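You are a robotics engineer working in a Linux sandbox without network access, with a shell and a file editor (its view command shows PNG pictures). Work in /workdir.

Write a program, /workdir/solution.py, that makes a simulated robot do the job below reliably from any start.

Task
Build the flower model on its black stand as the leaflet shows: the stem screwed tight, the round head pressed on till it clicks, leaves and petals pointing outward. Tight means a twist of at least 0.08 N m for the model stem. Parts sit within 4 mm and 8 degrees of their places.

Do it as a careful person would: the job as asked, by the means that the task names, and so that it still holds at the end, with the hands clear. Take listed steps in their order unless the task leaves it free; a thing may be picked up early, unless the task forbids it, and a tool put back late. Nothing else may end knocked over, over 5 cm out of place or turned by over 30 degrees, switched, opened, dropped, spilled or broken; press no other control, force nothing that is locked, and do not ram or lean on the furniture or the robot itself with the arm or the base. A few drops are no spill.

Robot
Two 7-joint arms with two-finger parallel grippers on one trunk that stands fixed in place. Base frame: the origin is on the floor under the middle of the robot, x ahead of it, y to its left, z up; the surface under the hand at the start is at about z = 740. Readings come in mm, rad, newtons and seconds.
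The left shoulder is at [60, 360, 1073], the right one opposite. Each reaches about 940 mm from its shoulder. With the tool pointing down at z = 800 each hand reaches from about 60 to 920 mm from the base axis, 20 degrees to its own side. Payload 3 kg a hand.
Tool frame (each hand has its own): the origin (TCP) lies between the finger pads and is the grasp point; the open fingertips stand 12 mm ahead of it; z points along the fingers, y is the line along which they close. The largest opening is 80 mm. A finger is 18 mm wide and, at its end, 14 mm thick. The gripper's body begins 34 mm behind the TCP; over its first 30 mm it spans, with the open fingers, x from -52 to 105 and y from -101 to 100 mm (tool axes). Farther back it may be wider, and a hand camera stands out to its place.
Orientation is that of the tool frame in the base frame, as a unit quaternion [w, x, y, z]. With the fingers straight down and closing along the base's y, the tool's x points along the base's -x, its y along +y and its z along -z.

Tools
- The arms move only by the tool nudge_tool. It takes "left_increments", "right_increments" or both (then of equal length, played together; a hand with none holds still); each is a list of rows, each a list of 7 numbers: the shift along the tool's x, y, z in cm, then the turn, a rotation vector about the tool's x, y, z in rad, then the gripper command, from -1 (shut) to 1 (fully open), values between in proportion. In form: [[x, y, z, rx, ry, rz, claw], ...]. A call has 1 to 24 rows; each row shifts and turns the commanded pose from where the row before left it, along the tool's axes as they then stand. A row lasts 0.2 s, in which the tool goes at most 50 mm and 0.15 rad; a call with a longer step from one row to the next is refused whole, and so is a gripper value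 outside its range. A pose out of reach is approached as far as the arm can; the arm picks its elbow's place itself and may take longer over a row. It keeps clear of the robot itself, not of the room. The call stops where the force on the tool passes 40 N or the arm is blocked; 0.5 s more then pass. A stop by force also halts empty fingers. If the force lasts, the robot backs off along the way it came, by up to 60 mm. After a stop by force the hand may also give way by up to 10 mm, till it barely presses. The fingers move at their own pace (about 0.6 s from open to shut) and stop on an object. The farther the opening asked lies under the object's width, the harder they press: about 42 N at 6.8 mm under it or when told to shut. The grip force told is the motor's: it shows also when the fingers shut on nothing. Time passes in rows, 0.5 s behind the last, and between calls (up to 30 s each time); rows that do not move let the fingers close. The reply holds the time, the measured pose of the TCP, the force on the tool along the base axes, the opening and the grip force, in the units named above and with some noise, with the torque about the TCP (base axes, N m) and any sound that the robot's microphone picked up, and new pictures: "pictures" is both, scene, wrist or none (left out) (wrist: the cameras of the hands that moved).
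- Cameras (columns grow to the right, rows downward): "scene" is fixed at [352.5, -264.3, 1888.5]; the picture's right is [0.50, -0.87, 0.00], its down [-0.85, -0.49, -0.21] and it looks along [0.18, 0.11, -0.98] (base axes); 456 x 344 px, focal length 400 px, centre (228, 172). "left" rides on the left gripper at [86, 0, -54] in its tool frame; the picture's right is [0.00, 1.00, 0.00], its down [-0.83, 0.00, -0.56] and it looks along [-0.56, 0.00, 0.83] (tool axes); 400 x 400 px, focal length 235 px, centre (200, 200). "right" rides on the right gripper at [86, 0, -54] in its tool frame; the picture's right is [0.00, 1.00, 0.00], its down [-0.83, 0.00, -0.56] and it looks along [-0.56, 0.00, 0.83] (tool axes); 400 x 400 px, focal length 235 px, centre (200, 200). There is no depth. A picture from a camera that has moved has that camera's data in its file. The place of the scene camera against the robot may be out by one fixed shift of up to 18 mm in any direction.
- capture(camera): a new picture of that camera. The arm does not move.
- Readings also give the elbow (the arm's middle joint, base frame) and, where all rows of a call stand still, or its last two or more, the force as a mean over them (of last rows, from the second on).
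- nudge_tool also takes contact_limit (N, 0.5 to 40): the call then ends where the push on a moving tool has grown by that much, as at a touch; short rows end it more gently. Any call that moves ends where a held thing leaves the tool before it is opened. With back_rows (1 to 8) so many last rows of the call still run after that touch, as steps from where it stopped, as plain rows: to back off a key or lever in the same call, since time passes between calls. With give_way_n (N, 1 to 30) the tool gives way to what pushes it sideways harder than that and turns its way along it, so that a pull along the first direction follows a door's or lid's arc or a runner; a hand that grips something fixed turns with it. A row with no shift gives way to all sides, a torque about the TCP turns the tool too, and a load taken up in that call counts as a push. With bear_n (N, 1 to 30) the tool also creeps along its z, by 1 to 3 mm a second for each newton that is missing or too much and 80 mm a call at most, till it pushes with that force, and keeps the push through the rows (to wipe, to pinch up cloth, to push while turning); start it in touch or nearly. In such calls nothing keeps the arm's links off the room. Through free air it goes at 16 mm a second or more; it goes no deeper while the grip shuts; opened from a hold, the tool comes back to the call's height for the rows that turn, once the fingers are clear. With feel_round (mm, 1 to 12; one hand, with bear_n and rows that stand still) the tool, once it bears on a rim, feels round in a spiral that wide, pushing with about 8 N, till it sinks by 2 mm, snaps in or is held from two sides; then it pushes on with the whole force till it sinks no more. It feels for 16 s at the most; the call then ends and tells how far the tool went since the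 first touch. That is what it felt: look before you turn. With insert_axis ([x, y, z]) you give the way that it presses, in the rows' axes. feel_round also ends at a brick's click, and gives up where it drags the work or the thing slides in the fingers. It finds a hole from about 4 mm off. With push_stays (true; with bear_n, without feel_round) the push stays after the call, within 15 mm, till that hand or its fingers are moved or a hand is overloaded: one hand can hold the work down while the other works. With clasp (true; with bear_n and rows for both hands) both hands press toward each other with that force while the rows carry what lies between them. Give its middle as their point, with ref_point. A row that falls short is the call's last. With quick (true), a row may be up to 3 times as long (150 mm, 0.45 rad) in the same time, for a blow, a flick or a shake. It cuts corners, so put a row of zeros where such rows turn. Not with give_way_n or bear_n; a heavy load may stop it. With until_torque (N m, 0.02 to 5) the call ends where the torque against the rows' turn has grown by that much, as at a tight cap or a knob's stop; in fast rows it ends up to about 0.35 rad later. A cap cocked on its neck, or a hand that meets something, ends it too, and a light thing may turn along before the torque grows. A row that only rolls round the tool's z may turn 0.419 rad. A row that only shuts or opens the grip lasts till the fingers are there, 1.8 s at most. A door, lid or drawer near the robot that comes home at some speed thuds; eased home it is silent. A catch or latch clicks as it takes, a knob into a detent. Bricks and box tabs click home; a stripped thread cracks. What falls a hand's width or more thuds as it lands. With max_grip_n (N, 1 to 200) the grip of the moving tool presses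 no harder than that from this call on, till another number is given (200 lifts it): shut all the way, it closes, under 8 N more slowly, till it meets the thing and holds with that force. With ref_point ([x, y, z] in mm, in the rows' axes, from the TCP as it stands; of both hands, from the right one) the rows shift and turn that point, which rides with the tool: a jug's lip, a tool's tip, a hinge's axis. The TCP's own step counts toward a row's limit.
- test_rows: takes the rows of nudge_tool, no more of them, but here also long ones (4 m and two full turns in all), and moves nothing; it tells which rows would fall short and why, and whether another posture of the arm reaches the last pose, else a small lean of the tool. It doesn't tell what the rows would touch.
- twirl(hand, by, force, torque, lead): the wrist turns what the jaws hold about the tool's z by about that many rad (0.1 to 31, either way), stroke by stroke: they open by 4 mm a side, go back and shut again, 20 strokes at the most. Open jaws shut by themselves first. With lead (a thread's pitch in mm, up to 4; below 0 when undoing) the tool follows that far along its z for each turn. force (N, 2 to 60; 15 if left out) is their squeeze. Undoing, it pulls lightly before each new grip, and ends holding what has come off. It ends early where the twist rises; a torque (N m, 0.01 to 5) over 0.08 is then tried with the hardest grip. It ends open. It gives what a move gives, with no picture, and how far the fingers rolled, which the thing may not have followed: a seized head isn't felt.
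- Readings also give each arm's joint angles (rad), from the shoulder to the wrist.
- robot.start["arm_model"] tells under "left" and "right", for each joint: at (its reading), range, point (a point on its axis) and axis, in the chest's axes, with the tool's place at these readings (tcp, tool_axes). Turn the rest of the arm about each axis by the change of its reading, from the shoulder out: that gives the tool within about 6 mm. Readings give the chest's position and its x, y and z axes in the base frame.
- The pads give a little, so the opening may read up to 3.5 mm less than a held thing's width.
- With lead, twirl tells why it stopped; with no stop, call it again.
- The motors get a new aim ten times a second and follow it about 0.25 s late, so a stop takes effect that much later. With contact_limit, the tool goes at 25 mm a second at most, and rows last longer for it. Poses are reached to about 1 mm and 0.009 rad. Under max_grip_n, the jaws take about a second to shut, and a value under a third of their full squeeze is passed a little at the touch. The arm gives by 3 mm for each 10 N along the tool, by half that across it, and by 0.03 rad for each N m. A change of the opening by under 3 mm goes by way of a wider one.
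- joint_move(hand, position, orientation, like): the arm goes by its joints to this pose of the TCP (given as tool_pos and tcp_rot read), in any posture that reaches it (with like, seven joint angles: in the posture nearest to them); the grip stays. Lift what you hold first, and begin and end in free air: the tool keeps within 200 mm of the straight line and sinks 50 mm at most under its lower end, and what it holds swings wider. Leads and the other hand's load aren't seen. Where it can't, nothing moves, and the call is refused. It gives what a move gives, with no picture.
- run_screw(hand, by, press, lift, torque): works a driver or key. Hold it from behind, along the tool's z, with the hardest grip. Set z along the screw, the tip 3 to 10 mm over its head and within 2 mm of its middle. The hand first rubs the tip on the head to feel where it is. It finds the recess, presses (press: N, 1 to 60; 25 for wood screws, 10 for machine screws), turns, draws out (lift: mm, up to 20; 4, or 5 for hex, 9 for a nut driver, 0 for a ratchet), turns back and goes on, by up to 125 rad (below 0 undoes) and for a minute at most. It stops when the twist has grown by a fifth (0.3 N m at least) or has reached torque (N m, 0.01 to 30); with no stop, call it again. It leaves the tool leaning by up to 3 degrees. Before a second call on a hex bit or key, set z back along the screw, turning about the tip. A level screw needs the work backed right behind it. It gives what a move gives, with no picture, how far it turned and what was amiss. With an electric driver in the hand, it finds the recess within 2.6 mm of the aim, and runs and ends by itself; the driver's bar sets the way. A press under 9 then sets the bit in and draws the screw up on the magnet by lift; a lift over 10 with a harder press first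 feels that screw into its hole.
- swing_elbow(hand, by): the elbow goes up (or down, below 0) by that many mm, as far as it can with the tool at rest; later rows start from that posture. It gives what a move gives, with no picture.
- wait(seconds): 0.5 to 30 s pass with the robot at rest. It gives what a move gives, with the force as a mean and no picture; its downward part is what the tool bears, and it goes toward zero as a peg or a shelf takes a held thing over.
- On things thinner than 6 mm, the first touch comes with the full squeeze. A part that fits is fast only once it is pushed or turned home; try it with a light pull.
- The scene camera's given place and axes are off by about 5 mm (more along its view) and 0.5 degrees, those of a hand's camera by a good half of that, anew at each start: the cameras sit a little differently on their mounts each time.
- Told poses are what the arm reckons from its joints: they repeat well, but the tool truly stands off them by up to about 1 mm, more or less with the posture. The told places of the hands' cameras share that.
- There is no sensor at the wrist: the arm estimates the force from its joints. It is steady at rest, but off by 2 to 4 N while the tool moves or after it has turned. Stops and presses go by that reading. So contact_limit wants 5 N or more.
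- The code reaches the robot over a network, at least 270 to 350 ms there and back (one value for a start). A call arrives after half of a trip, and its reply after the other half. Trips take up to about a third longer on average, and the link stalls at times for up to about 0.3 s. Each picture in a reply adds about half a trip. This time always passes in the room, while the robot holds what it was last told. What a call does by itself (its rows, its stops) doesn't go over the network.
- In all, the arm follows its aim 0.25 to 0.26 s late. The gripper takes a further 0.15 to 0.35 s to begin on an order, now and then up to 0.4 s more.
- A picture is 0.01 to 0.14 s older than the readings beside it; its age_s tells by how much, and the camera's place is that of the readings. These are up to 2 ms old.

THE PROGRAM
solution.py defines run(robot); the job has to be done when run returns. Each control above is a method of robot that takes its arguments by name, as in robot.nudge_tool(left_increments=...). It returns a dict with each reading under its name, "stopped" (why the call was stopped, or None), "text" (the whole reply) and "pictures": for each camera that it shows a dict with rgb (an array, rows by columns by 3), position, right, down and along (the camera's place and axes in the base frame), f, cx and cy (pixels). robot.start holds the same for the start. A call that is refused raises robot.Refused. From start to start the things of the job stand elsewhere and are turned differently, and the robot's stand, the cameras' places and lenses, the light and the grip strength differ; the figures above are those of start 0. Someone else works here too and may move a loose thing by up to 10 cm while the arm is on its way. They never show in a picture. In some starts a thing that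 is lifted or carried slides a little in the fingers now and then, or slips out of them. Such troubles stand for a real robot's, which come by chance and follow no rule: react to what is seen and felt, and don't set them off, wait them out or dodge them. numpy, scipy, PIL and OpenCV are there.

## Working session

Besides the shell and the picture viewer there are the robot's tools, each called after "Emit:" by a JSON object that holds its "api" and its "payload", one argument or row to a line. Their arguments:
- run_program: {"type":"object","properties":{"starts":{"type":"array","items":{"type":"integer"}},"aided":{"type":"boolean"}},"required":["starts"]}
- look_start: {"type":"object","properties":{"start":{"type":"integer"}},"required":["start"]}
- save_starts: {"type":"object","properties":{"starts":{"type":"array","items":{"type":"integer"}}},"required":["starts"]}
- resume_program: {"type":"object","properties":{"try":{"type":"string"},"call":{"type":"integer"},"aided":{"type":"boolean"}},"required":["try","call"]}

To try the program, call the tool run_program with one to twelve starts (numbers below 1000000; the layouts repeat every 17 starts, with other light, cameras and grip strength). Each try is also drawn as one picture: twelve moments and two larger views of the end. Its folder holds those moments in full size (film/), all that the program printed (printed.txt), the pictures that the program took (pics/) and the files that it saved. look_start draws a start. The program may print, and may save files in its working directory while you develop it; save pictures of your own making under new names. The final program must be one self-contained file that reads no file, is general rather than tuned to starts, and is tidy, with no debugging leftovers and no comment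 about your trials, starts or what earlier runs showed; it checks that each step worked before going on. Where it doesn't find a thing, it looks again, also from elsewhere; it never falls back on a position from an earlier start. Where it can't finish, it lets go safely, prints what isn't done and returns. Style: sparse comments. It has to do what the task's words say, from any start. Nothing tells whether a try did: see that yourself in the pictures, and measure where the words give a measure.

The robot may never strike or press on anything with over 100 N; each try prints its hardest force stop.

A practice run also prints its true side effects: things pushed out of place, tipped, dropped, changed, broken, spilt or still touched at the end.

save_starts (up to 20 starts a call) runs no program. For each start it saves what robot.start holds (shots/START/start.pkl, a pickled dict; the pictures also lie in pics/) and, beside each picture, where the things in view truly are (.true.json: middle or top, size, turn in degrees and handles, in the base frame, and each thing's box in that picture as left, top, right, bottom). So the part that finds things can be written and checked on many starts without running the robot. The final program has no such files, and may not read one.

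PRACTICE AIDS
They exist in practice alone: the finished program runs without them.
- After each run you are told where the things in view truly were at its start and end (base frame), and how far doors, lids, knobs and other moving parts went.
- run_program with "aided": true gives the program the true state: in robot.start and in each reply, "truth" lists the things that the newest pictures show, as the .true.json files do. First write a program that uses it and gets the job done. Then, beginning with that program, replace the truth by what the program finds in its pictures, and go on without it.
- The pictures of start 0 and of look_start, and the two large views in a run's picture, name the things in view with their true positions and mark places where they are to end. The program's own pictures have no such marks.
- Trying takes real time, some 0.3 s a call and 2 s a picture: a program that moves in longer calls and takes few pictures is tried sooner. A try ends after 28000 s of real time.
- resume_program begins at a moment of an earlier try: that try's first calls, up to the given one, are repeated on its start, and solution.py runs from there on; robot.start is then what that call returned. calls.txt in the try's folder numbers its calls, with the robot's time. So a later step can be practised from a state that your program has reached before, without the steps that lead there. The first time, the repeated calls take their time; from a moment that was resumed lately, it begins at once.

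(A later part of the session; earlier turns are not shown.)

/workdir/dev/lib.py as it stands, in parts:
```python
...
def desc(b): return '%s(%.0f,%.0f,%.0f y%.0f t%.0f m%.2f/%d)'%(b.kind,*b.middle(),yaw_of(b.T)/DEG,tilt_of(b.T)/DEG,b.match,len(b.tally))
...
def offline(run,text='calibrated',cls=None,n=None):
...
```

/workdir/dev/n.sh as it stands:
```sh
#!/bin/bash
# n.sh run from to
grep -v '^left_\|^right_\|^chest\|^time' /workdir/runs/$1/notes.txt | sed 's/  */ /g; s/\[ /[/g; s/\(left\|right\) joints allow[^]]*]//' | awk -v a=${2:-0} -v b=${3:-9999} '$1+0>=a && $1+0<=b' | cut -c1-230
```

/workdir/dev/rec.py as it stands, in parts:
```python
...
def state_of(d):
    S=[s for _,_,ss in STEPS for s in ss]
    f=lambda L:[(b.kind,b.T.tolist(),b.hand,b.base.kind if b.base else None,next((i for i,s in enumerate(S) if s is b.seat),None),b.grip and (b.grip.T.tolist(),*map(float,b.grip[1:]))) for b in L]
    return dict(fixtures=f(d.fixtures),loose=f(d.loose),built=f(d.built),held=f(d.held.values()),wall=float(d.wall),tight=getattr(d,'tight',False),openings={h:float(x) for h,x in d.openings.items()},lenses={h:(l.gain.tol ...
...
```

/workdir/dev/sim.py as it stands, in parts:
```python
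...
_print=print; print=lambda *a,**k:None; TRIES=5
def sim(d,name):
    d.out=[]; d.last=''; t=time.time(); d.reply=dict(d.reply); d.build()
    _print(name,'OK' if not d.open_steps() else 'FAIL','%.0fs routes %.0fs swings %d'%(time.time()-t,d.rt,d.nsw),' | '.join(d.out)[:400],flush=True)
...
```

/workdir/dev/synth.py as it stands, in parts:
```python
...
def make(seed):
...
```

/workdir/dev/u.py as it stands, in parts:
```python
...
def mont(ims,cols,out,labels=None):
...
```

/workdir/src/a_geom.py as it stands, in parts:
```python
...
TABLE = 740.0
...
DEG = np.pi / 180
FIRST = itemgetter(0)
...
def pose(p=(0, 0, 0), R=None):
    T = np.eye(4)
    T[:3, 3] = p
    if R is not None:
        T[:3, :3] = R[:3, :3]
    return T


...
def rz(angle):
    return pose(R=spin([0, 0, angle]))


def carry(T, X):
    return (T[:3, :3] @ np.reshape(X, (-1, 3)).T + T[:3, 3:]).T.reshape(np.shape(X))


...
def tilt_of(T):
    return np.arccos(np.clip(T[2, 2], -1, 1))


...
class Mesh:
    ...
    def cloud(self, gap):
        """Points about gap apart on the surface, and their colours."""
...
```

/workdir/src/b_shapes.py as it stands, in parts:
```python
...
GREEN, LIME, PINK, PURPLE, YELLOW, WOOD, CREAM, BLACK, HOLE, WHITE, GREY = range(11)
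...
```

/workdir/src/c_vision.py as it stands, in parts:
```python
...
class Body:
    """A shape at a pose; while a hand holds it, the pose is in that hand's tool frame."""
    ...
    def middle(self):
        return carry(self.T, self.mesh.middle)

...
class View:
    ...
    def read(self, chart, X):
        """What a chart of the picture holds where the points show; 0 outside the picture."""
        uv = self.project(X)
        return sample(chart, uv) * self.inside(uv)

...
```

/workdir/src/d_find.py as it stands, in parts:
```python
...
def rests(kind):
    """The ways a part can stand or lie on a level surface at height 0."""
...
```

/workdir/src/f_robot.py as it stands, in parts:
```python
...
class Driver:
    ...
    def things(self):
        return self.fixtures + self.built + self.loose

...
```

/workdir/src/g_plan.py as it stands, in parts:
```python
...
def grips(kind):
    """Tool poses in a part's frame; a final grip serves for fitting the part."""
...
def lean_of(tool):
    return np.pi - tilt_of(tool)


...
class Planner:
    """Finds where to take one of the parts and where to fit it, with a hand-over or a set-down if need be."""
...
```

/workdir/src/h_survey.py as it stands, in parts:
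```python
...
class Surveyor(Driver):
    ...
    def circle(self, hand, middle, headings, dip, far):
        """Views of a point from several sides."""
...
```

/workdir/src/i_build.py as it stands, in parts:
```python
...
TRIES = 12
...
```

Emit:
{"api": "run_program", "payload": {
  "starts": [119,120,121,122,123,124,125,126,127,128,129,130],
  "aided": true
}}

```text
start 119: the simulator could not run this start; take another

start 120: the program ran to its end; ended at 2421 s after 993 calls; force stops 0; side effects: none; picture: runs/015_start120/film.png
truly, at the start (base frame, mm): model stand middle [577.0, -83.0, 757.0], turned -68.0 degrees; model leaf middle [803.0, 341.0, 743.0], turned -110.0 degrees; model leaf middle [750.0, 215.0, 771.0], turned 0.0 degrees; sepal ring middle [764.0, -289.0, 765.0], turned 28.0 degrees; seed pod middle [708.0, -180.0, 760.0], turned 118.0 degrees; model petal middle [623.0, 245.0, 780.0], turned 0.0 degrees; model petal middle [733.0, 27.0, 744.0], turned -103.0 degrees; model petal middle [477.0, 130.0, 744.0], turned 26.0 degrees; model petal middle [825.0, -12.0, 744.0], turned 101.0 degrees; model stamen middle [587.0, -277.0, 787.0], turned -83.0 degrees; model stamen middle [592.0, -320.0, 787.0], turned -83.0 degrees; model stamen middle [598.0, -364.0, 787.0], turned -83.0 degrees; model stamen middle [604.0, -408.0, 787.0], turned -83.0 degrees; model stamen middle [609.0, -451.0, 787.0], turned -83.0 degrees; model stigma middle [486.0, -327.0, 748.0], turned 38.0 degrees; model stem middle [637.0, -592.0, 750.0], turned 170.0 degrees
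truly, at the end (base frame, mm): model stand middle [577.0, -83.0, 757.0], turned -68.0 degrees; model leaf middle [611.0, -169.0, 777.0], turned -68.0 degrees; model leaf middle [544.0, 3.0, 777.0], turned 112.0 degrees; sepal ring middle [576.0, -87.0, 850.0], turned 75.0 degrees; seed pod middle [578.0, -83.0, 909.0], turned -147.0 degrees; model petal middle [514.0, -43.0, 911.0], turned 147.0 degrees; model petal middle [605.0, -152.0, 911.0], turned -69.0 degrees; model petal middle [652.0, -79.0, 911.0], turned 3.0 degrees; model petal middle [520.0, -131.0, 911.0], turned -141.0 degrees; model petal middle [596.0, -11.0, 911.0], turned 75.0 degrees; model stamen middle [596.0, -68.0, 919.0], turned -91.0 degrees; model stamen middle [572.0, -106.0, 919.0], turned -85.0 degrees; model stamen middle [554.0, -84.0, 919.0], turned -4.0 degrees; model stamen middle [597.0, -96.0, 919.0], turned -49.0 degrees; model stamen middle [569.0, -61.0, 919.0], turned 69.0 degrees; model stigma middle [578.0, -82.0, 951.0], turned -112.0 degrees
Trouble: TEST DROP leaf
Trouble: TEST DROP petal
Trouble: the petal is not where it was
Trouble: TEST DROP petal
Trouble: TEST DROP petal
Trouble: the left arm was stopped: stopped (left hand): the held thing left the tool; the commanded pose is now the measured one
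The flower model is built.
real 6118 cpu 627

start 121: the program ran to its end; ended at 2342 s after 983 calls; force stops 0; side effects: none; picture: runs/015_start121/film.png
truly, at the start (base frame, mm): model stand middle [782.0, -17.0, 757.0], turned 0.0 degrees; model leaf middle [846.0, 370.0, 743.0], turned 69.0 degrees; model leaf middle [838.0, 116.0, 743.0], turned 94.0 degrees; sepal ring middle [853.0, -360.0, 766.0], turned 148.0 degrees; seed pod middle [531.0, -193.0, 760.0], turned 154.0 degrees; model petal middle [574.0, 270.0, 753.0], turned -27.0 degrees; model petal middle [505.0, -40.0, 744.0], turned -22.0 degrees; model petal middle [574.0, 406.0, 744.0], turned 73.0 degrees; model petal middle [646.0, 128.0, 753.0], turned -5.0 degrees; model petal middle [738.0, -138.0, 744.0], turned 0.0 degrees; model stamen middle [693.0, -302.0, 787.0], turned -95.0 degrees; model stamen middle [689.0, -346.0, 787.0], turned -95.0 degrees; model stamen middle [685.0, -390.0, 787.0], turned -95.0 degrees; model stamen middle [681.0, -434.0, 787.0], turned -95.0 degrees; model stamen middle [677.0, -477.0, 787.0], turned -95.0 degrees; model stigma middle [445.0, -228.0, 748.0], turned 42.0 degrees
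truly, at the end (base frame, mm): model stand middle [745.0, -28.0, 757.0], turned -1.0 degrees; model leaf middle [838.0, -29.0, 777.0], turned -1.0 degrees; model leaf middle [653.0, -27.0, 777.0], turned 179.0 degrees; sepal ring middle [749.0, -25.0, 850.0], turned -140.0 degrees; seed pod middle [745.0, -28.0, 909.0], turned 148.0 degrees; model petal middle [685.0, 17.0, 911.0], turned 143.0 degrees; model petal middle [770.0, 43.0, 911.0], turned 71.0 degrees; model petal middle [685.0, -71.0, 911.0], turned -145.0 degrees; model petal middle [820.0, -29.0, 911.0], turned -1.0 degrees; model petal middle [768.0, -99.0, 911.0], turned -73.0 degrees; model stamen middle [739.0, -6.0, 919.0], turned 45.0 degrees; model stamen middle [765.0, -42.0, 919.0], turned -87.0 degrees; model stamen middle [765.0, -15.0, 919.0], turned -42.0 degrees; model stamen middle [722.0, -28.0, 919.0], turned 7.0 degrees; model stamen middle [737.0, -50.0, 919.0], turned -96.0 degrees; model stigma middle [745.0, -28.0, 951.0], turned -50.0 degrees
Trouble: TEST DROP leaf
Trouble: the right hand did not arrive: stopped in row 1 (right hand): the held thing left the tool; the commanded pose is now the measured one
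Trouble: TEST DROP petal
Trouble: TEST DROP petal
Trouble: the left arm was stopped: stopped (left hand): the held thing left the tool; the commanded pose is now the measured one
Trouble: TEST DROP petal
The flower model is built.
real 5957 cpu 493

start 122: the program ran to its end; ended at 2309 s after 907 calls; force stops 0; side effects: none; picture: runs/015_start122/film.png
truly, at the start (base frame, mm): model stand middle [608.0, -135.0, 757.0], turned -97.0 degrees; model leaf middle [740.0, 335.0, 743.0], turned -178.0 degrees; model leaf middle [680.0, 71.0, 743.0], turned -84.0 degrees; sepal ring middle [751.0, -347.0, 750.0], turned 137.0 degrees; seed pod middle [662.0, -560.0, 760.0], turned -133.0 degrees; model petal middle [622.0, 395.0, 744.0], turned -126.0 degrees; model petal middle [817.0, 166.0, 744.0], turned -163.0 degrees; model petal middle [463.0, 164.0, 753.0], turned 5.0 degrees; model petal middle [436.0, -126.0, 744.0], turned 46.0 degrees; model petal middle [440.0, 19.0, 744.0], turned -176.0 degrees; model stamen middle [530.0, -280.0, 787.0], turned -90.0 degrees; model stamen middle [530.0, -324.0, 787.0], turned -90.0 degrees; model stamen middle [530.0, -368.0, 787.0], turned -90.0 degrees; model stamen middle [530.0, -412.0, 787.0], turned -90.0 degrees; model stamen middle [530.0, -456.0, 787.0], turned -90.0 degrees; model stigma middle [457.0, -245.0, 748.0], turned 14.0 degrees
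truly, at the end (base frame, mm): model stand middle [608.0, -135.0, 757.0], turned -97.0 degrees; model leaf middle [596.0, -226.0, 777.0], turned -97.0 degrees; model leaf middle [619.0, -43.0, 777.0], turned 83.0 degrees; sepal ring middle [610.0, -139.0, 850.0], turned 119.0 degrees; seed pod middle [607.0, -135.0, 909.0], turned -149.0 degrees; model petal middle [572.0, -69.0, 911.0], turned 119.0 degrees; model petal middle [534.0, -149.0, 911.0], turned -169.0 degrees; model petal middle [675.0, -166.0, 911.0], turned -25.0 degrees; model petal middle [599.0, -209.0, 911.0], turned -97.0 degrees; model petal middle [659.0, -80.0, 911.0], turned 47.0 degrees; model stamen middle [631.0, -130.0, 919.0], turned -128.0 degrees; model stamen middle [592.0, -151.0, 919.0], turned 34.0 degrees; model stamen middle [586.0, -125.0, 919.0], turned -87.0 degrees; model stamen middle [611.0, -112.0, 919.0], turned -30.0 degrees; model stamen middle [619.0, -155.0, 919.0], turned -83.0 degrees; model stigma middle [607.0, -135.0, 951.0], turned -151.0 degrees
Trouble: TEST DROP leaf
Trouble: TEST DROP petal
Trouble: TEST DROP petal
Trouble: TEST DROP petal
Trouble: the left arm was stopped: stopped (left hand): the held thing left the tool; the commanded pose is now the measured one
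The flower model is built.
real 6070 cpu 593

start 123: the program ran to its end; ended at 1672 s after 663 calls; force stops 0; side effects: none; picture: runs/015_start123/film.png
truly, at the start (base frame, mm): model stand middle [695.0, -11.0, 757.0], turned -174.0 degrees; model leaf middle [819.0, 327.0, 743.0], turned -26.0 degrees; model leaf middle [440.0, -57.0, 743.0], turned 159.0 degrees; sepal ring middle [716.0, -297.0, 766.0], turned 40.0 degrees; seed pod middle [824.0, -263.0, 760.0], turned 177.0 degrees; model petal middle [570.0, 334.0, 753.0], turned -92.0 degrees; model petal middle [623.0, 245.0, 780.0], turned 0.0 degrees; model petal middle [795.0, 139.0, 744.0], turned -54.0 degrees; model petal middle [801.0, -148.0, 744.0], turned -91.0 degrees; model stamen middle [577.0, -281.0, 787.0], turned -92.0 degrees; model stamen middle [575.0, -325.0, 787.0], turned -92.0 degrees; model stamen middle [574.0, -369.0, 787.0], turned -92.0 degrees; model stamen middle [573.0, -413.0, 787.0], turned -92.0 degrees; model stamen middle [572.0, -457.0, 787.0], turned -92.0 degrees; model stigma middle [458.0, -325.0, 748.0], turned -98.0 degrees; model stem middle [525.0, -170.0, 794.0], turned -171.0 degrees
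truly, at the end (base frame, mm): model stand middle [695.0, -11.0, 757.0], turned -174.0 degrees; model leaf middle [603.0, -22.0, 777.0], turned -174.0 degrees; model leaf middle [787.0, -2.0, 777.0], turned 6.0 degrees; sepal ring middle [694.0, -16.0, 850.0], turned 85.0 degrees; seed pod middle [695.0, -11.0, 909.0], turned -129.0 degrees; model petal middle [570.0, 334.0, 753.0], turned -92.0 degrees; model petal middle [623.0, 245.0, 780.0], turned 0.0 degrees; model petal middle [619.0, 44.0, 783.0], turned 131.0 degrees; model petal middle [750.0, 39.0, 911.0], turned 42.0 degrees; model petal middle [760.0, -49.0, 911.0], turned -30.0 degrees; model stamen middle [577.0, -281.0, 787.0], turned -92.0 degrees; model stamen middle [575.0, -325.0, 787.0], turned -92.0 degrees; model stamen middle [574.0, -369.0, 787.0], turned -92.0 degrees; model stamen middle [573.0, -413.0, 787.0], turned -92.0 degrees; model stamen middle [572.0, -457.0, 787.0], turned -92.0 degrees; model stigma middle [458.0, -325.0, 748.0], turned -98.0 degrees
Trouble: TEST DROP head
Trouble: the pod is not where it was
Trouble: TEST DROP petal
Trouble: no sepal was found
Trouble: no sepal was found
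Trouble: no sepal was found
Trouble: no sepal was found
Trouble: no sepal was found
Trouble: no sepal was found
Trouble: no sepal was found
Not done: 1 x sepal not fitted, 3 x petal not fitted, 5 x stamen not fitted, 1 x stigma not fitted
real 5173 cpu 505

start 124: the program ran to its end; ended at 2633 s after 1086 calls; force stops 0; side effects: none; picture: runs/015_start124/film.png
truly, at the start (base frame, mm): model stand middle [638.0, -133.0, 757.0], turned 94.0 degrees; model leaf middle [780.0, 329.0, 743.0], turned -31.0 degrees; model leaf middle [772.0, -64.0, 743.0], turned -99.0 degrees; sepal ring middle [700.0, -408.0, 766.0], turned 87.0 degrees; seed pod middle [640.0, -534.0, 760.0], turned -109.0 degrees; model petal middle [592.0, 433.0, 744.0], turned -102.0 degrees; model petal middle [687.0, 84.0, 744.0], turned -151.0 degrees; model petal middle [789.0, 197.0, 744.0], turned 89.0 degrees; model petal middle [440.0, -98.0, 744.0], turned 106.0 degrees; model stamen middle [607.0, -268.0, 787.0], turned -95.0 degrees; model stamen middle [603.0, -312.0, 787.0], turned -95.0 degrees; model stamen middle [600.0, -356.0, 787.0], turned -95.0 degrees; model stamen middle [596.0, -400.0, 787.0], turned -95.0 degrees; model stamen middle [593.0, -443.0, 787.0], turned -95.0 degrees; model stigma middle [387.0, -479.0, 748.0], turned 96.0 degrees; model stem middle [828.0, -517.0, 750.0], turned 94.0 degrees
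truly, at the end (base frame, mm): model stand middle [638.0, -133.0, 757.0], turned 94.0 degrees; model leaf middle [645.0, -225.0, 777.0], turned -86.0 degrees; model leaf middle [631.0, -41.0, 777.0], turned 94.0 degrees; sepal ring middle [643.0, -134.0, 850.0], turned 164.0 degrees; seed pod middle [638.0, -133.0, 909.0], turned -127.0 degrees; model petal middle [599.0, -197.0, 911.0], turned -122.0 degrees; model petal middle [707.0, -105.0, 911.0], turned 22.0 degrees; model petal middle [687.0, -190.0, 911.0], turned -50.0 degrees; model petal middle [632.0, -59.0, 911.0], turned 94.0 degrees; model petal middle [565.0, -116.0, 911.0], turned 166.0 degrees; model stamen middle [661.0, -138.0, 919.0], turned -167.0 degrees; model stamen middle [651.0, -113.0, 919.0], turned -95.0 degrees; model stamen middle [640.0, -157.0, 919.0], turned -69.0 degrees; model stamen middle [623.0, -115.0, 919.0], turned -100.0 degrees; model stamen middle [616.0, -142.0, 919.0], turned -9.0 degrees; model stigma middle [638.0, -133.0, 951.0], turned 16.0 degrees
Trouble: TEST DROP leaf
Trouble: TEST DROP petal
Trouble: TEST DROP petal
Trouble: the left arm was stopped: stopped (left hand): the held thing left the tool; the commanded pose is now the measured one
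Trouble: TEST DROP petal
Trouble: the left hand did not arrive: stopped in row 4 (left hand): the held thing left the tool; the commanded pose is now the measured one
Trouble: the petal has shifted in the fingers
The flower model is built.
real 6239 cpu 599

start 125: the program ran to its end; ended at 1293 s after 509 calls; force stops 0; side effects: none; picture: runs/015_start125/film.png
truly, at the start (base frame, mm): model stand middle [783.0, -168.0, 757.0], turned 2.0 degrees; model leaf middle [859.0, 163.0, 743.0], turned 89.0 degrees; sepal ring middle [829.0, -322.0, 756.0], turned 170.0 degrees; seed pod middle [723.0, -548.0, 778.0], turned 171.0 degrees; model petal middle [857.0, 316.0, 744.0], turned -83.0 degrees; model petal middle [790.0, 1.0, 744.0], turned -85.0 degrees; model petal middle [606.0, -121.0, 744.0], turned -75.0 degrees; model petal middle [539.0, 325.0, 744.0], turned -117.0 degrees; model stamen middle [632.0, -324.0, 787.0], turned -77.0 degrees; model stamen middle [641.0, -367.0, 787.0], turned -77.0 degrees; model stamen middle [651.0, -410.0, 787.0], turned -77.0 degrees; model stamen middle [660.0, -453.0, 787.0], turned -77.0 degrees; model stamen middle [670.0, -496.0, 787.0], turned -77.0 degrees; model stigma middle [563.0, -208.0, 748.0], turned -92.0 degrees; model stem middle [592.0, -578.0, 750.0], turned 105.0 degrees; flower head middle [827.0, -467.0, 785.0], turned 58.0 degrees
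truly, at the end (base frame, mm): model stand middle [783.0, -168.0, 757.0], turned 2.0 degrees; model leaf middle [876.0, -165.0, 777.0], turned 2.0 degrees; model leaf middle [691.0, -170.0, 777.0], turned -178.0 degrees; sepal ring middle [787.0, -165.0, 850.0], turned -145.0 degrees; seed pod middle [723.0, -548.0, 778.0], turned 171.0 degrees; model petal middle [857.0, 316.0, 744.0], turned -83.0 degrees; model petal middle [790.0, 1.0, 744.0], turned -85.0 degrees; model petal middle [606.0, -121.0, 744.0], turned -75.0 degrees; model petal middle [539.0, 325.0, 744.0], turned -117.0 degrees; model petal middle [485.0, -24.0, 744.0], turned -133.0 degrees; model stamen middle [632.0, -324.0, 787.0], turned -77.0 degrees; model stamen middle [641.0, -367.0, 787.0], turned -77.0 degrees; model stamen middle [651.0, -410.0, 787.0], turned -77.0 degrees; model stamen middle [660.0, -453.0, 787.0], turned -77.0 degrees; model stamen middle [670.0, -496.0, 787.0], turned -77.0 degrees; model stigma middle [563.0, -208.0, 748.0], turned -92.0 degrees
Trouble: the right arm was stopped: stopped (right hand): the held thing left the tool; the commanded pose is now the measured one
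Trouble: TEST DROP head
Trouble: the hands find no way to fit the head
Trouble: the hands find no way to fit the head
Trouble: the hands find no way to fit the head
Trouble: the hands find no way to fit the head
Trouble: the hands find no way to fit the head
Trouble: the hands find no way to fit the head
Trouble: the hands find no way to fit the head
Not done: 1 x head not fitted, 1 x pod not fitted, 5 x petal not fitted, 5 x stamen not fitted, 1 x stigma not fitted
real 4609 cpu 388

start 126: the simulator could not run this start; take another

start 127: the program ran to its end; ended at 1089 s after 439 calls; force stops 0; side effects: flower cup on the floor; picture: runs/015_start127/film.png
truly, at the start (base frame, mm): model stand middle [593.0, -31.0, 757.0], turned 96.0 degrees; model leaf middle [606.0, 384.0, 751.0], turned -83.0 degrees; model leaf middle [652.0, -172.0, 743.0], turned 3.0 degrees; sepal ring middle [701.0, -460.0, 766.0], turned 175.0 degrees; seed pod middle [730.0, -316.0, 760.0], turned 93.0 degrees; model petal middle [379.0, 168.0, 744.0], turned -159.0 degrees; model petal middle [514.0, 284.0, 753.0], turned 68.0 degrees; model petal middle [427.0, 40.0, 744.0], turned 45.0 degrees; model petal middle [882.0, 258.0, 744.0], turned 132.0 degrees; model petal middle [729.0, 85.0, 744.0], turned -57.0 degrees; model stamen middle [529.0, -280.0, 787.0], turned -90.0 degrees; model stamen middle [529.0, -324.0, 787.0], turned -90.0 degrees; model stamen middle [529.0, -368.0, 787.0], turned -90.0 degrees; model stamen middle [529.0, -412.0, 787.0], turned -90.0 degrees; model stamen middle [529.0, -456.0, 787.0], turned -90.0 degrees; model stigma middle [445.0, -299.0, 748.0], turned 52.0 degrees
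truly, at the end (base frame, mm): model stand middle [593.0, -31.0, 757.0], turned 96.0 degrees; model leaf middle [603.0, -123.0, 777.0], turned -84.0 degrees; model leaf middle [584.0, 61.0, 777.0], turned 96.0 degrees; sepal ring middle [596.0, -27.0, 850.0], turned -124.0 degrees; seed pod middle [730.0, -316.0, 760.0], turned 93.0 degrees; model petal middle [379.0, 168.0, 744.0], turned -159.0 degrees; model petal middle [514.0, 284.0, 753.0], turned 68.0 degrees; model petal middle [427.0, 40.0, 744.0], turned 45.0 degrees; model petal middle [882.0, 258.0, 744.0], turned 132.0 degrees; model petal middle [729.0, 85.0, 744.0], turned -57.0 degrees; model stamen middle [529.0, -280.0, 787.0], turned -90.0 degrees; model stamen middle [529.0, -324.0, 787.0], turned -90.0 degrees; model stamen middle [529.0, -368.0, 787.0], turned -90.0 degrees; model stamen middle [529.0, -412.0, 787.0], turned -90.0 degrees; model stamen middle [529.0, -456.0, 787.0], turned -90.0 degrees; model stigma middle [445.0, -299.0, 748.0], turned 52.0 degrees
Trouble: TEST DROP head
Trouble: no head was found
Trouble: no head was found
Trouble: no head was found
Trouble: no head was found
Trouble: no head was found
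Trouble: no head was found
Trouble: no head was found
Not done: 1 x head not fitted, 1 x pod not fitted, 5 x petal not fitted, 5 x stamen not fitted, 1 x stigma not fitted
real 4279 cpu 319

start 128: the simulator could not run this start; take another

start 129: the simulator could not run this start; take another

start 130: the program ran to its end; ended at 3175 s after 1274 calls; force stops 0; side effects: none; picture: runs/015_start130/film.png
truly, at the start (base frame, mm): model stand middle [666.0, -120.0, 757.0], turned 14.0 degrees; model leaf middle [805.0, 253.0, 743.0], turned 165.0 degrees; model leaf middle [515.0, 68.0, 743.0], turned -31.0 degrees; sepal ring middle [719.0, -347.0, 766.0], turned -69.0 degrees; seed pod middle [540.0, -548.0, 760.0], turned 61.0 degrees; model petal middle [688.0, 403.0, 744.0], turned 25.0 degrees; model petal middle [523.0, 380.0, 753.0], turned -94.0 degrees; model petal middle [401.0, 147.0, 744.0], turned 71.0 degrees; model petal middle [749.0, 44.0, 744.0], turned 1.0 degrees; model petal middle [646.0, 23.0, 744.0], turned -172.0 degrees; model stamen middle [594.0, -299.0, 787.0], turned -79.0 degrees; model stamen middle [602.0, -342.0, 787.0], turned -79.0 degrees; model stamen middle [610.0, -385.0, 787.0], turned -79.0 degrees; model stamen middle [618.0, -429.0, 787.0], turned -79.0 degrees; model stamen middle [626.0, -472.0, 787.0], turned -79.0 degrees; model stigma middle [355.0, -515.0, 748.0], turned 134.0 degrees
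truly, at the end (base frame, mm): model stand middle [666.0, -120.0, 757.0], turned 14.0 degrees; model leaf middle [576.0, -143.0, 777.0], turned -166.0 degrees; model leaf middle [755.0, -97.0, 777.0], turned 14.0 degrees; sepal ring middle [663.0, -116.0, 850.0], turned -58.0 degrees; seed pod middle [665.0, -121.0, 909.0], turned 48.0 degrees; model petal middle [705.0, -184.0, 911.0], turned -58.0 degrees; model petal middle [618.0, -177.0, 911.0], turned -130.0 degrees; model petal middle [671.0, -46.0, 911.0], turned 86.0 degrees; model petal middle [597.0, -92.0, 911.0], turned 158.0 degrees; model petal middle [738.0, -103.0, 911.0], turned 14.0 degrees; model stamen middle [684.0, -101.0, 919.0], turned -100.0 degrees; model stamen middle [688.0, -129.0, 919.0], turned -9.0 degrees; model stamen middle [689.0, -118.0, 903.0], turned 17.0 degrees; model stamen middle [653.0, -101.0, 919.0], turned -87.0 degrees; model stamen middle [664.0, -144.0, 919.0], turned -18.0 degrees; model stigma middle [355.0, -515.0, 748.0], turned 134.0 degrees
Trouble: the petal is not where it was
Trouble: TEST DROP petal
Trouble: the petal has shifted in the fingers
Trouble: TEST DROP petal
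Trouble: TEST DROP petal
Trouble: the left hand did not arrive: out of reach
Trouble: the left arm finds no clear way
Trouble: TEST DROP stamen
Trouble: the hands find no way to fit the stamen
Trouble: the hands find no way to fit the stamen
Trouble: the hands find no way to fit the stamen
Trouble: the hands find no way to fit the stamen
Trouble: the hands find no way to fit the stamen
Trouble: the hands find no way to fit the stamen
Trouble: the hands find no way to fit the stamen
Trouble: the hands find no way to fit the stamen
Not done: 1 x stamen not fitted, 1 x stigma not fitted
real 6948 cpu 736
```

```bash
cd /workdir; free -m | head -2; df -h /workdir | tail -1; cat /sys/fs/cgroup/memory.max /sys/fs/cgroup/memory.events 2>/dev/null | tr '\n' ' '; echo; ls runs | grep 015 | tr '\n' ' '; ls runs/015_start119 runs/015_start126 2>&1 | head; du -sh runs; cat tmp/s0.txt tmp/s1.txt | sed 's/routes.*swings [0-9]*//' | cut -c1-260
```

```text
               total        used        free      shared  buff/cache   available
Mem:            3984         389        3475          13         362        3595
/dev/vda        252G   11G   71G  13% /

015_start119 015_start120 015_start121 015_start122 015_start123 015_start124 015_start125 015_start126 015_start127 015_start128 015_start129 015_start130 runs/015_start119:
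notes.txt
pics
printed.txt
solution.py

runs/015_start126:
notes.txt
pics
printed.txt
9.2G	runs
S0 OK 89s  petal LAY
S1 OK 94s  
S2 OK 218s  petal LAY | petal LAY
S3 FAIL 45s  !the hands find no way to fit the leaf [leaf l0.4/28,l0.1/0 ] | !the hands find no way to fit the leaf [leaf l0.4/28,l0.1/0 ] | !the hands find no way to fit the leaf [leaf l0.4/28,l0.1/0 ] | !the hands find no way to fit the leaf [leaf l0.4/28,l0
S4 OK 167s  petal LAY
S5 OK 3199s  petal LAY | stem LAY | stigma PASS
S6 OK 90s  
S7 OK 106s  petal LAY
S8 OK 151s  !the right arm finds no clear way [sepal r0.6/0,r0.0/0 ] | petal LAY
S9 OK 381s  stigma LAY | !the right arm finds no clear way [petal r6.9/26,r0.8/5 ] | !the left arm finds no clear way [petal l6.9/26,l0.9/5 ] | stigma PASS
S10 OK 217s  petal LAY
S11 OK 325s  petal LAY
S12 OK 285s  stigma LAY | petal LAY
S13 OK 329s  petal LAY | stigma PASS
S14 OK 178s  leaf LAY | stem PASS | petal LAY | stigma PASS
S15 OK 216s  petal LAY | petal LAY
S16 OK 162s  
S17 OK 134s  petal LAY | petal LAY
S18 OK 124s  leaf LAY | petal LAY | stigma PASS
S19 OK 122s  petal LAY
S20 OK 121s  leaf DRAG | petal LAY | petal DRAG | petal LAY | stigma PASS
S21 OK 127s  stigma PASS
S22 OK 107s  stem LAY
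S23 OK 94s  petal LAY | petal LAY | stem LAY | petal DRAG
S24 OK 196s  
S25 OK 166s  stem LAY | stigma PASS
S26 OK 117s  stem PASS
S27 OK 3135s  stem LAY | petal LAY
S28 OK 108s  stigma PASS
S29 OK 91s  petal LAY | stigma PASS
S30 OK 151s  petal LAY
S31 OK 208s  petal LAY | stem LAY
S32 OK 225s  petal LAY
S33 OK 324s  petal LAY | petal LAY
S34 OK 222s  petal LAY | stem PASS | petal LAY | petal DRAG
S35 OK 214s  
S36 OK 249s  leaf LAY | petal LAY
S37 OK 269s  stem LAY | stigma PASS
S38 OK 175s  petal LAY
S39 FAIL 268s  stigma DRAG | !the hands find no way to fit the stigma [stigma r1.4/25 ] | !the hands find no way to fit the stigma [stigma r1.4/25 ] | !the hands find no way to fit the stigma [stigma r1.4/25 ] | !the hands find no way to fit the stigma [stigma
S40 OK 119s  
S41 OK 129s  stem LAY
S42 OK 120s  petal LAY
S43 OK 194s  stem LAY | petal LAY | petal LAY
```

```bash
cd /workdir && dmesg 2>/dev/null | grep -i "killed process" | tail -4 | cut -c1-160; tail -2 runs/015_start119/notes.txt | cut -c1-150; dev/n.sh 015_start125 | grep "TROUBLE\|resurvey\|PLAN" | head -14 | cut -c1-200; export OMP_NUM_THREADS=1 OPENBLAS_NUM_THREADS=1; python dev/slips.py 015 | cut -c1-200; cat > tmp/x.py <<'E'
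exec(open('/workdir/dev/lib.py').read())
ims=[]
for r in ('125','127','123','130'):
    f=sorted(glob.glob(f'runs/015_start{r}/film/*'))
    ims.append(cv2.resize(cv2.imread(f'runs/015_start{r}/film.png')[400:600,990:1250,::-1],None,fx=2,fy=2,interpolation=cv2.INTER_CUBIC))
mont(ims,2,'tmp/a.png',['125','127','123','130'])
E
python tmp/x.py
```

```text
108 233s look 0.98 1.00 218 224 [ 0.55  0.62 -1.62 -0.23 -1.14 -0.43]
110 236s look 0.94 1.00 266 272 [ 0.19 -0.27  0.3  -1.32 -0.66 -0.31]
40 100s PLAN leaf [('right', 0.7, 18), ('right', 0.6, 10)] 
73 158s PLAN leaf [('left', 4.9, 20), ('left', 0.2, 18)] LAY
94 200s PLAN leaf [('right', 0.2, 17), ('right', 0.1, 10)] 
106 260s TROUBLE the right arm was stopped: stopped (right hand): the held thing left the tool; the commanded pose is now the measured one
145 337s resurvey [('stigma', 563.0, -208.0, 746.0, 86, 0.89), ('sepal', 826.0, -326.0, 758.0, 21, 0.82), ('leaf', 561.0, 123.0, 742.0, 28, 0.88)]
145 337s PLAN leaf [('right', 0.8, 18), ('right', 0.6, 10)] 
178 417s PLAN stem [('right', 2.1, 33), ('right', 1.5, 60)] LAY
202 484s PLAN stem [('right', 0.0, 1), ('right', 0.0, 0)] 
233 637s PLAN sepal [('right', 2.1, 12), ('right', 0.9, 15)] 
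264 699s PLAN head [('right', 0.3, 1), ('right', 0.0, 0)] 
277 732s TROUBLE TEST DROP head
312 804s resurvey [('stamen', 669.0, -496.0, 789.0, 1, 0.86), ('stigma', 563.0, -208.0, 747.0, 85, 0.94), ('head', 937.0, -320.0, 765.0, 146, 0.88)]
312 804s TROUBLE the hands find no way to fit the head
345 884s resurvey [('stamen', 668.0, -496.0, 788.0, 1, 0.86), ('stigma', 563.0, -208.0, 747.0, 85, 0.94), ('head', 937.0, -321.0, 765.0, 146, 0.9)]
15_start120 681 joint petal from [ 401. -111.  773.] at [ 411. -125.  958.] dt 8.3 ['petal(416,-112,744 y-77 t43 m0.00/0)'] stand [578. -83.]
15_start121 232 nudge sepal from [ 849. -358.  778.] at [ 849. -358.  799.] dt 6.1 ['sepal(912,-354,748 y19 t11 m0.00/0)'] stand [745. -28.]
15_start121 610 joint petal from [565. 372. 767.] at [363.  26. 959.] dt 18.9 ['petal(391,57,762 y-34 t150 m0.00/0)'] stand [746. -27.]
15_start122 562 joint petal from [ 433. -130.  772.] at [365. -12. 951.] dt 13.3 ['petal(475,-13,763 y-147 t149 m0.00/0)'] stand [ 608. -134.]
15_start124 550 joint petal from [ 477. -244.  772.] at [ 430. -244.  900.] dt 9.9 ['petal(329,-240,762 y-40 t149 m0.00/0)'] stand [ 638. -134.]
15_start124 673 nudge petal from [ 536.  220. 1042.] at [420.  69. 901.] dt 33.4 [] stand [ 639. -134.]
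15_start124 682 joint petal from [326. -33. 772.] at [ 344. -380. 1061.] dt 50.9 [] stand [ 640. -135.]
15_start125 106 joint leaf from [412. 160. 770.] at [621.  16. 832.] dt 39.2 ['leaf(561,123,742 y53 t28 m0.00/0)'] stand [ 783. -166.]
8
```

View /workdir/tmp/a.png

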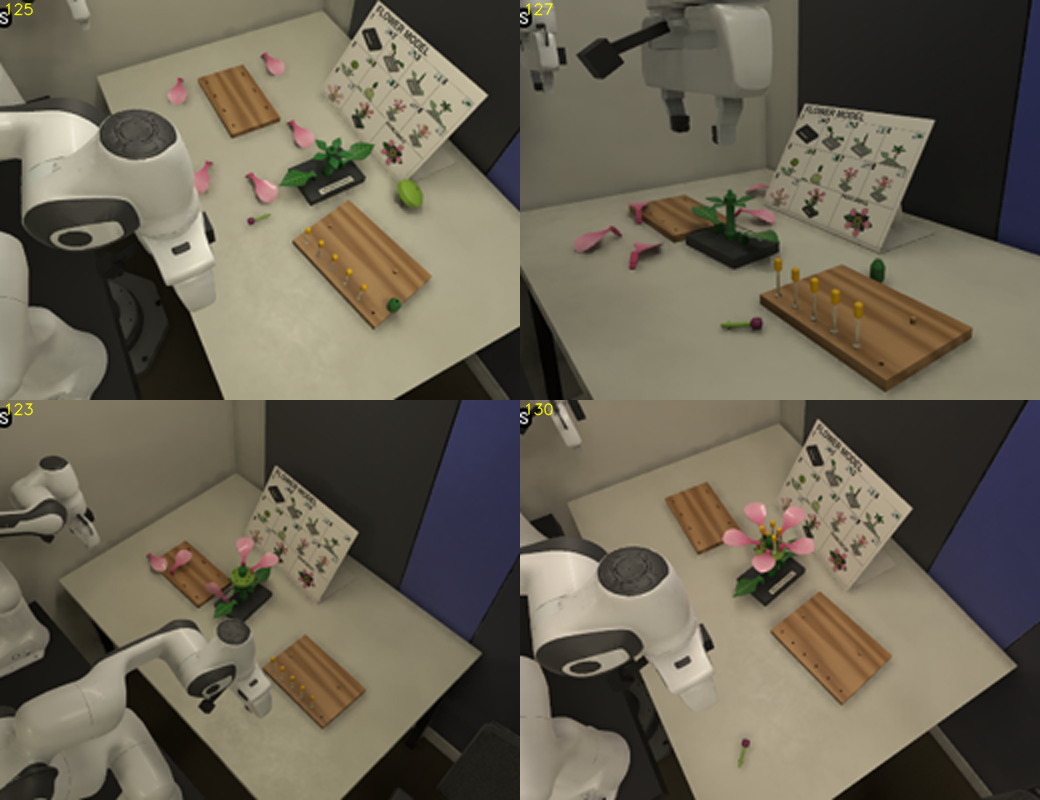

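```bash
cd /workdir && rm -rf runs/00[1-9]_*/pics runs/01[0-5]_*/pics; export OMP_NUM_THREADS=1 OPENBLAS_NUM_THREADS=1; cat > tmp/x.py <<'E'
exec(open('/workdir/dev/lib.py').read())
d=offline('015_start125',cls=Builder,n=312)
h=[b for b in d.loose if b.kind=='head'][0]; print(desc(h))
for k in ('head','sepal'):
    print(k,[round(tilt_of(T)/DEG) for T in rests(k)],[(round(lean_of(g.T)/DEG),g.width,g.final) for g in grips(k)])
T0=h.T
for xy in [(937,-320),(850,-250),(500,-350),(450,0)]:
  for k in ('head','sepal'):
    for rest in rests(k)[1:]:
      o=[]
      for yaw in range(0,360,90):
        b=Body(k,pose((*xy,TABLE))@rz(yaw*DEG)@rest)
        p=Planner(d,[b],d.fixtures[:1]+[b]); o.append([(s.hand[0],round(s.cost,1),round(lean_of(s.grip.T)/DEG)) for s in sorted(p.takes,key=FIRST)[:1]])
      print(xy,k,round(tilt_of(rest)/DEG),str(o).replace('np.float64',''))
E
python tmp/x.py; cat > tmp/y.py <<'E'
exec(open('/workdir/dev/synth.py').read().split("if __name__=='__main__':\n    for seed")[0])
for s,k in ((3,'leaf'),(39,'stigma')):
    d=make(s); _print(s,[desc(b) for b in d.loose if b.kind==k],[desc(b) for b in d.fixtures+d.built],d.wall,[a.shoulder for a in d.arms.values()])
E
python tmp/y.py; cat src/e_arms.py
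```

```text
head(937,-320,765 y-20 t146 m0.00/0)
head [0, 145, 180, 88] [(0, 13.8, True), (0, 13.8, True), (0, 13.8, True), (0, 13.8, True), (20, 13.8, True), (20, 13.8, True), (20, 13.8, True), (20, 13.8, True), (40, 13.8, True), (40, 13.8, True), (40, 13.8, True), (40, 13.8, True), (90, 74.6, False), (90, 74.6, False), (180, 74.6, False), (180, 74.6, False)]
sepal [0, 180, 90] [(0, 26, True), (0, 26, True), (0, 26, True), (0, 26, True), (15, 26, True), (15, 26, True), (15, 26, True), (15, 26, True), (30, 26, True), (30, 26, True), (30, 26, True), (30, 26, True), (45, 26, True), (45, 26, True), (45, 26, True), (45, 26, True), (155, 21.5, False), (155, 21.5, False), (180, 21.5, False), (180, 21.5, False), (155, 21.5, False), (155, 21.5, False)]
(937, -320) head 145 [[('r', (2.4), 180)], [], [], []]
(937, -320) head 180 [[], [], [], []]
(937, -320) head 88 [[], [('r', (2.2), 90)], [('r', (2.1), 40)], [('r', (2.2), 90)]]
(937, -320) sepal 180 [[('r', (2.3), 155)], [('r', (6.7), 155)], [('r', (2.6), 155)], [('r', (2.4), 155)]]
(937, -320) sepal 90 [[], [], [('r', (3.5), 45)], []]
(850, -250) head 145 [[('r', (2.1), 180)], [('r', (2.7), 180)], [], [('r', (7.2), 180)]]
(850, -250) head 180 [[('r', (1.9), 180)], [('r', (1.9), 180)], [('r', (2.0), 180)], [('r', (2.0), 180)]]
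(850, -250) head 88 [[('r', (2.8), 90)], [('r', (2.2), 90)], [('r', (2.7), 40)], [('r', (2.2), 90)]]
(850, -250) sepal 180 [[('r', (1.6), 180)], [('r', (1.6), 180)], [('r', (1.6), 180)], [('r', (1.6), 180)]]
(850, -250) sepal 90 [[], [('r', (4.3), 45)], [('r', (3.8), 45)], [('r', (4.4), 45)]]
(500, -350) head 145 [[('l', (2.6), 180)], [('r', (2.3), 180)], [('r', (2.1), 180)], [('l', (2.3), 180)]]
(500, -350) head 180 [[('r', (1.7), 180)], [('r', (1.7), 180)], [('r', (1.7), 180)], [('r', (1.7), 180)]]
(500, -350) head 88 [[('r', (1.9), 40)], [('r', (2.1), 40)], [('l', (2.3), 90)], [('r', (2.1), 90)]]
(500, -350) sepal 180 [[('r', (1.6), 180)], [('r', (1.6), 180)], [('r', (1.6), 180)], [('r', (1.6), 180)]]
(500, -350) sepal 90 [[('r', (3.1), 30)], [('r', (3.4), 30)], [('l', (3.8), 30)], [('r', (3.4), 30)]]
(450, 0) head 145 [[('r', (3.0), 180)], [('l', (2.1), 180)], [('l', (2.1), 180)], [('r', (2.1), 180)]]
(450, 0) head 180 [[('l', (1.7), 180)], [('r', (1.7), 180)], [('l', (1.7), 180)], [('l', (1.7), 180)]]
(450, 0) head 88 [[('l', (1.9), 40)], [('r', (1.9), 40)], [('r', (2.2), 90)], [('l', (1.9), 40)]]
(450, 0) sepal 180 [[('l', (1.6), 180)], [('l', (1.6), 180)], [('r', (1.6), 180)], [('r', (1.6), 180)]]
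(450, 0) sepal 90 [[('l', (3.2), 30)], [('r', (3.2), 30)], [('l', (4.2), 30)], [('l', (3.2), 30)]]
3 ['leaf(738,306,743 y64 t28 m0.00/0)', 'leaf(611,347,756 y-167 t68 m0.00/0)'] ['leaflet(924,-108,872 y1 t0 m0.00/0)', 'rack(516,244,749 y16 t0 m0.00/0)', 'board(605,-391,749 y-0 t0 m0.00/0)', 'stand(570,-129,758 y-127 t0 m0.00/0)'] 538.0 [array([  60.1,  359.9, 1072.9]), array([  60.1, -360.1, 1072.9])]
39 ['stigma(689,-233,748 y-174 t86 m0.00/0)'] ['leaflet(925,-29,872 y0 t0 m0.00/0)', 'rack(589,211,749 y0 t0 m0.00/0)', 'board(674,-384,748 y175 t0 m0.00/0)', 'stand(633,-55,758 y123 t0 m0.00/0)'] 538.0 [array([  60. ,  359.9, 1072.9]), array([  60. , -360.1, 1072.9])]
# ---------------------------------------------------------------- the arms and the room they need

class Arm:
    """Kinematics of one arm; the left one mirrors the right."""

    UPPER, FORE, WRIST = np.array([82.5, 0, 316]), np.array([-82.5, 0, 384]), np.array([-88.0, 0, 207])
    BALLS = np.array([65, 65, 65, 68, 68, 62, 62, 60, 50, 45, 55, 55, 55, 52, 50.0])

    def __init__(self, hand, start):
        model = start["arm_model"][hand]
        self.shoulder = np.add(model["point"][0], start["chest position"])
        self.low, self.high = np.transpose(model["range"])
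        self.side = np.sign(model["axis"][0][2])
        self.signs = np.array([self.side, 1] * 3 + [self.side])

    def forward(self, q):
        """The tool's pose, and the middles of the balls that cover the links."""
        a = q * self.signs
        upper = pose(self.shoulder) @ rz(a[0]) @ ry(a[1]) @ rz(a[2])
        elbow = upper @ pose(self.UPPER) @ ry(a[3])
        fore = elbow @ pose(self.FORE) @ rz(a[4])
        tool = fore @ ry(a[5]) @ pose(self.WRIST) @ rz(a[6])
        bulge = [(0, y * self.side, z) for y, z in
                 ((0, -324), (0, -254), (0, -184), (45, -124), (75, -64), (75, 0), (0, 0))]
        return tool, np.vstack([carry(upper, np.outer([120, 220, 300], UP)), carry(elbow, [(0, 55, 0), (0, -55, 0)]),
                                carry(fore, bulge), carry(tool, np.outer([-212, -165, -130], UP))])

    def postures(self, T, wall):
        """All sound joint angles for a tool pose, each with a cost."""
        last = np.arange(self.low[6] + 0.1, self.high[6] - 0.1, 0.035) * self.side
        last, branch = np.tile(last, 2), np.repeat([1, -1], len(last))
        R = T[:3, :3] @ Rotation.from_euler("z", -last[:, None]).as_matrix()
        wrist = T[:3, 3] - self.shoulder - R @ self.WRIST
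        a, b = norm(self.UPPER), norm(self.FORE)
        bend = (norm(wrist) ** 2 - a * a - b * b) / (2 * a * b)
        q4 = 0.467 + np.arccos(np.clip(bend, -1, 1))
        w4 = self.FORE + Rotation.from_euler("y", -q4[:, None]).apply(self.UPPER)
        w6 = np.einsum("nji,nj->ni", R, wrist)
        lean = w4[:, 2] / np.hypot(w6[:, 0], w6[:, 2])
        ok = (bend < 0.985) & (abs(lean) < 1)
        if not ok.any():
            return np.zeros((0, 7)), np.zeros(0)
        R, q4, w4, w6, last = R[ok], q4[ok], w4[ok], w6[ok], last[ok]
        q6 = wrap(branch[ok] * np.arccos(lean[ok]) - np.arctan2(w6[:, 0], w6[:, 2]))
        q5 = wrap(np.arctan2(0, w4[:, 0]) - np.arctan2(w6[:, 1], np.cos(q6) * w6[:, 0] + np.sin(q6) * w6[:, 2]))
        R = R @ Rotation.from_euler("YZY", -np.c_[q6, q5, q4]).as_matrix()
        flip = np.where(R[:, 2, 0] < 0, 1, -1)
        q = np.c_[np.arctan2(flip * R[:, 1, 2], flip * R[:, 0, 2]), flip * np.arccos(np.clip(R[:, 2, 2], -1, 1)),
                  np.arctan2(flip * R[:, 2, 1], -flip * R[:, 2, 0]), q4, q5, q6, last] * self.signs
        slack = np.minimum(q - self.low, self.high - q)
        room = wall - (self.shoulder[1] + R[:, 1] @ self.UPPER + 55 * abs(R[:, 1, 1]) + 68)
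        cost = (8 * R[:, 2, 1] ** 2 + 0.3 * q[:, 2] ** 2 + 0.25 * q[:, 4] ** 2 + 0.02 * (q[:, 6] + 0.8) ** 2
                + (np.maximum(0.45 - slack, 0) ** 2).sum(1) * 12 + np.maximum(1.2 - q4, 0) ** 2 * 8
                + np.maximum(1 - room / 60, 0) ** 2 * 3)
        ok = (slack.min(1) > 0.1) & (room > 12) & (abs(q[:, 4]) < 2) & (abs(R[:, 2, 1]) < 0.75)
        return q[ok], cost[ok]

    def follow(self, poses, room, like=None):
        """The best postures for poses passed in one go with the links clear, and their cost; None if there are none."""
        options = []
        for T in poses:
            options.append(self.postures(T, room.wall))
            if not len(options[-1][0]):
                return None
        chain, total = [options[0][0]], options[0][1]
        if like is not None:
            total = total + 50 * norm(chain[0] - like) ** 2
        for q, cost in options[1:]:
            gap = cdist(chain[-1], q)
            chain.append(q[gap.argmin(1)])
            total = total + cost[gap.argmin(1)] + np.where(gap.min(1) > 1.0, np.inf, 0)
        for best in np.argsort(total)[:np.isfinite(total).sum()][:40:3]:
            if all(room.link_gap(self.forward(q[best])[1]) > 6 for q in chain):
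                return [q[best] for q in chain], total[best] / len(poses)
        return None


def boxes(*spans):
    spans = np.array(spans, float).reshape(-1, 3, 2)
    return spans.mean(2), np.ptp(spans, axis=2) / 2


FINGER_BOXES = boxes((-9, 9, 0, 14.5, -6, 12), (-9.5, 9.5, 8, 20, -14, -6), (-10.5, 10.5, 10, 25.5, -36, -14))
PALM_BOXES = boxes((-19, 19, -101, 101, -44, -34), (-30, 30, -103, 103, -160, -44), (-52, -28, -18, 18, -81, -43),
                   (28, 85, -6, 6, -100, -68), (-48, 48, -48, 48, -260, -105))
CAMERA_BOXES = boxes((-18, 18, -12.5, 12.5, -27, 1))
CORNERS = grid([-1, 1], [-1, 1], [-1, 1])


def box_gap(x, y, z, middle, half):
    """The least distance of points from boxes; below 0 inside them."""
    if not len(x):
        return np.inf
    dx, dy, dz = [abs(v - middle[:, i, None]) - half[:, i, None] for i, v in enumerate((x, y, z))]
    deepest = np.maximum(np.maximum(dx, dy), dz).min()
    return deepest if deepest < 0 else np.sqrt(sum(np.maximum(d, 0) ** 2 for d in (dx, dy, dz)).min())


def finger_gap(X, width):
    x, y, z = X[(abs(X[:, 0]) < 45) & (abs(X[:, 1]) < 100) & (abs(X[:, 2] + 12) < 60)].T
    return box_gap(x, abs(y) - width / 2, z, *FINGER_BOXES)


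def palm_gap(X):
    X = X[(abs(X[:, 0] - 25) < 115) & (abs(X[:, 1]) < 140) & (X[:, 2] < 2)]
    return min(box_gap(*X.T, *PALM_BOXES), box_gap(*carry(inv(CAMERA), X).T, *CAMERA_BOXES))


@lru_cache(256)
def hand_corners(width):
    finger, palm, camera = [(middle[:, None] + half[:, None] * CORNERS).reshape(-1, 3)
                            for middle, half in (FINGER_BOXES, PALM_BOXES, CAMERA_BOXES)]
    finger = finger + [0, width / 2, 0]
    return np.vstack([finger, finger * [1, -1, 1], palm, carry(CAMERA, camera)])


def hands_gap(T, width, other_width):
    """The least distance between two hands that hold one part; T is the second in the first's frame."""
    X = np.vstack([carry(T @ P, mesh.cloud(4)[0]) for mesh, P in hand_shapes(other_width)])
    return min(palm_gap(X), finger_gap(X, width), finger_gap(X, other_width))


def arm_gap(one, other):
    """The least distance between two arms, each given as (tool pose, ball middles, opening)."""
    ends = []
    for tool, balls, width in (one, other):
        X = np.vstack([balls] + [carry(tool @ T, mesh.cloud(18)[0]) for mesh, T in hand_shapes(width)])
        ends.append((X, np.r_[Arm.BALLS, np.full(len(X) - len(balls), 3)]))
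    (A, ra), (B, rb) = ends
    return (cdist(A, B) - ra[:, None] - rb).min()


class Room:
    """What a hand must keep clear of: the table, the wall on the left and the given bodies."""

    def __init__(self, bodies, wall):
        self.wall = wall
        X = np.vstack([np.zeros((1, 3))] + [carry(b.T, b.mesh.cloud(3 if b.mesh.radius < 80 else 6)[0])
                                            for b in bodies])
        self.tree = cKDTree(X)
        self.X = X[np.argsort(-X[:, 2])][:np.sum(X[:, 2] > TABLE + 1)]
        self.depths = -self.X[:, 2]

    def hand_gap(self, T, width):
        corners = carry(T, hand_corners(width))
        low = corners[:, 2].min()
        X = carry(inv(T), self.X[:np.searchsorted(self.depths, 35 - low)])
        return min(low - TABLE, self.wall - corners[:, 1].max(), finger_gap(X, width), palm_gap(X), 35)

    def link_gap(self, balls):
        gaps = np.minimum(self.tree.query(balls, distance_upper_bound=150)[0] - 12, self.wall - balls[:, 1])
        return (gaps - Arm.BALLS)[:-2].min()

    def body_gap(self, mesh, T):
        X = carry(T, mesh.cloud(5)[0])
        return min(self.tree.query(X, distance_upper_bound=60)[0].min() - 4, self.wall - X[:, 1].max(), 56)
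```

```bash
cd /workdir && export OMP_NUM_THREADS=1 OPENBLAS_NUM_THREADS=1; cat > dev/top.py <<'E'
def top(d,centre,half=260,size=520):
    im=np.full((size,size,3),200,np.uint8); C={GREEN:(30,120,40),LIME:(150,190,40),PINK:(230,120,160),PURPLE:(110,30,90),YELLOW:(230,180,0),WOOD:(170,120,70),BLACK:(40,40,40),HOLE:(0,0,0)}
    X=np.vstack([np.c_[carry(b.T,b.mesh.cloud(2)[0]),b.mesh.cloud(2)[1]] for b in d.things()])
    for x,y,z,c in X[np.argsort(X[:,2])]:
        cv2.circle(im,(int(size/2-(y-centre[1])*size/2/half),int(size/2-(x-centre[0])*size/2/half)),1,C.get(int(c),(250,250,240)),-1)
    return im
E
cat > tmp/y.py <<'E'
exec(open('/workdir/dev/synth.py').read().split("if __name__=='__main__':\n    for seed")[0]); exec(open('dev/top.py').read())
ims=[]; TRIES=3
for s,k in ((3,'leaf'),(39,'stigma')):
    d=make(s); sim(d,str(s)); pickle.dump(state_of(d),open(f'tmp/S{s}.pkl','wb'))
    for p in [b for b in d.loose if b.kind==k]:
        P=Planner(d,[p]); _print(desc(p),[(t.hand,round(float(t.cost),1),round(lean_of(t.grip.T)/DEG),t.grip.width,t.grip.final) for t in P.takes]); ims.append(top(d,p.middle()))
mont(ims,2,'tmp/a.png',['3','39'])
E
python tmp/y.py | cut -c1-300
```

```text
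3 FAIL 20s routes 0s swings 5 !the hands find no way to fit the leaf [leaf l0.4/28,l0.1/0 ] | !the hands find no way to fit the leaf [leaf l0.4/28,l0.1/0 ] | !the hands find no way to fit the leaf [leaf l0.4/28,l0.1/0 ]
leaf(611,347,756 y-167 t68 m0.00/0) []
39 FAIL 162s routes 8s swings 95 stigma DRAG | !the hands find no way to fit the stigma [stigma r1.4/25 ] | !the hands find no way to fit the stigma [stigma r1.4/25 ]
stigma(769,-225,748 y-174 t86 m0.00/0) []
```

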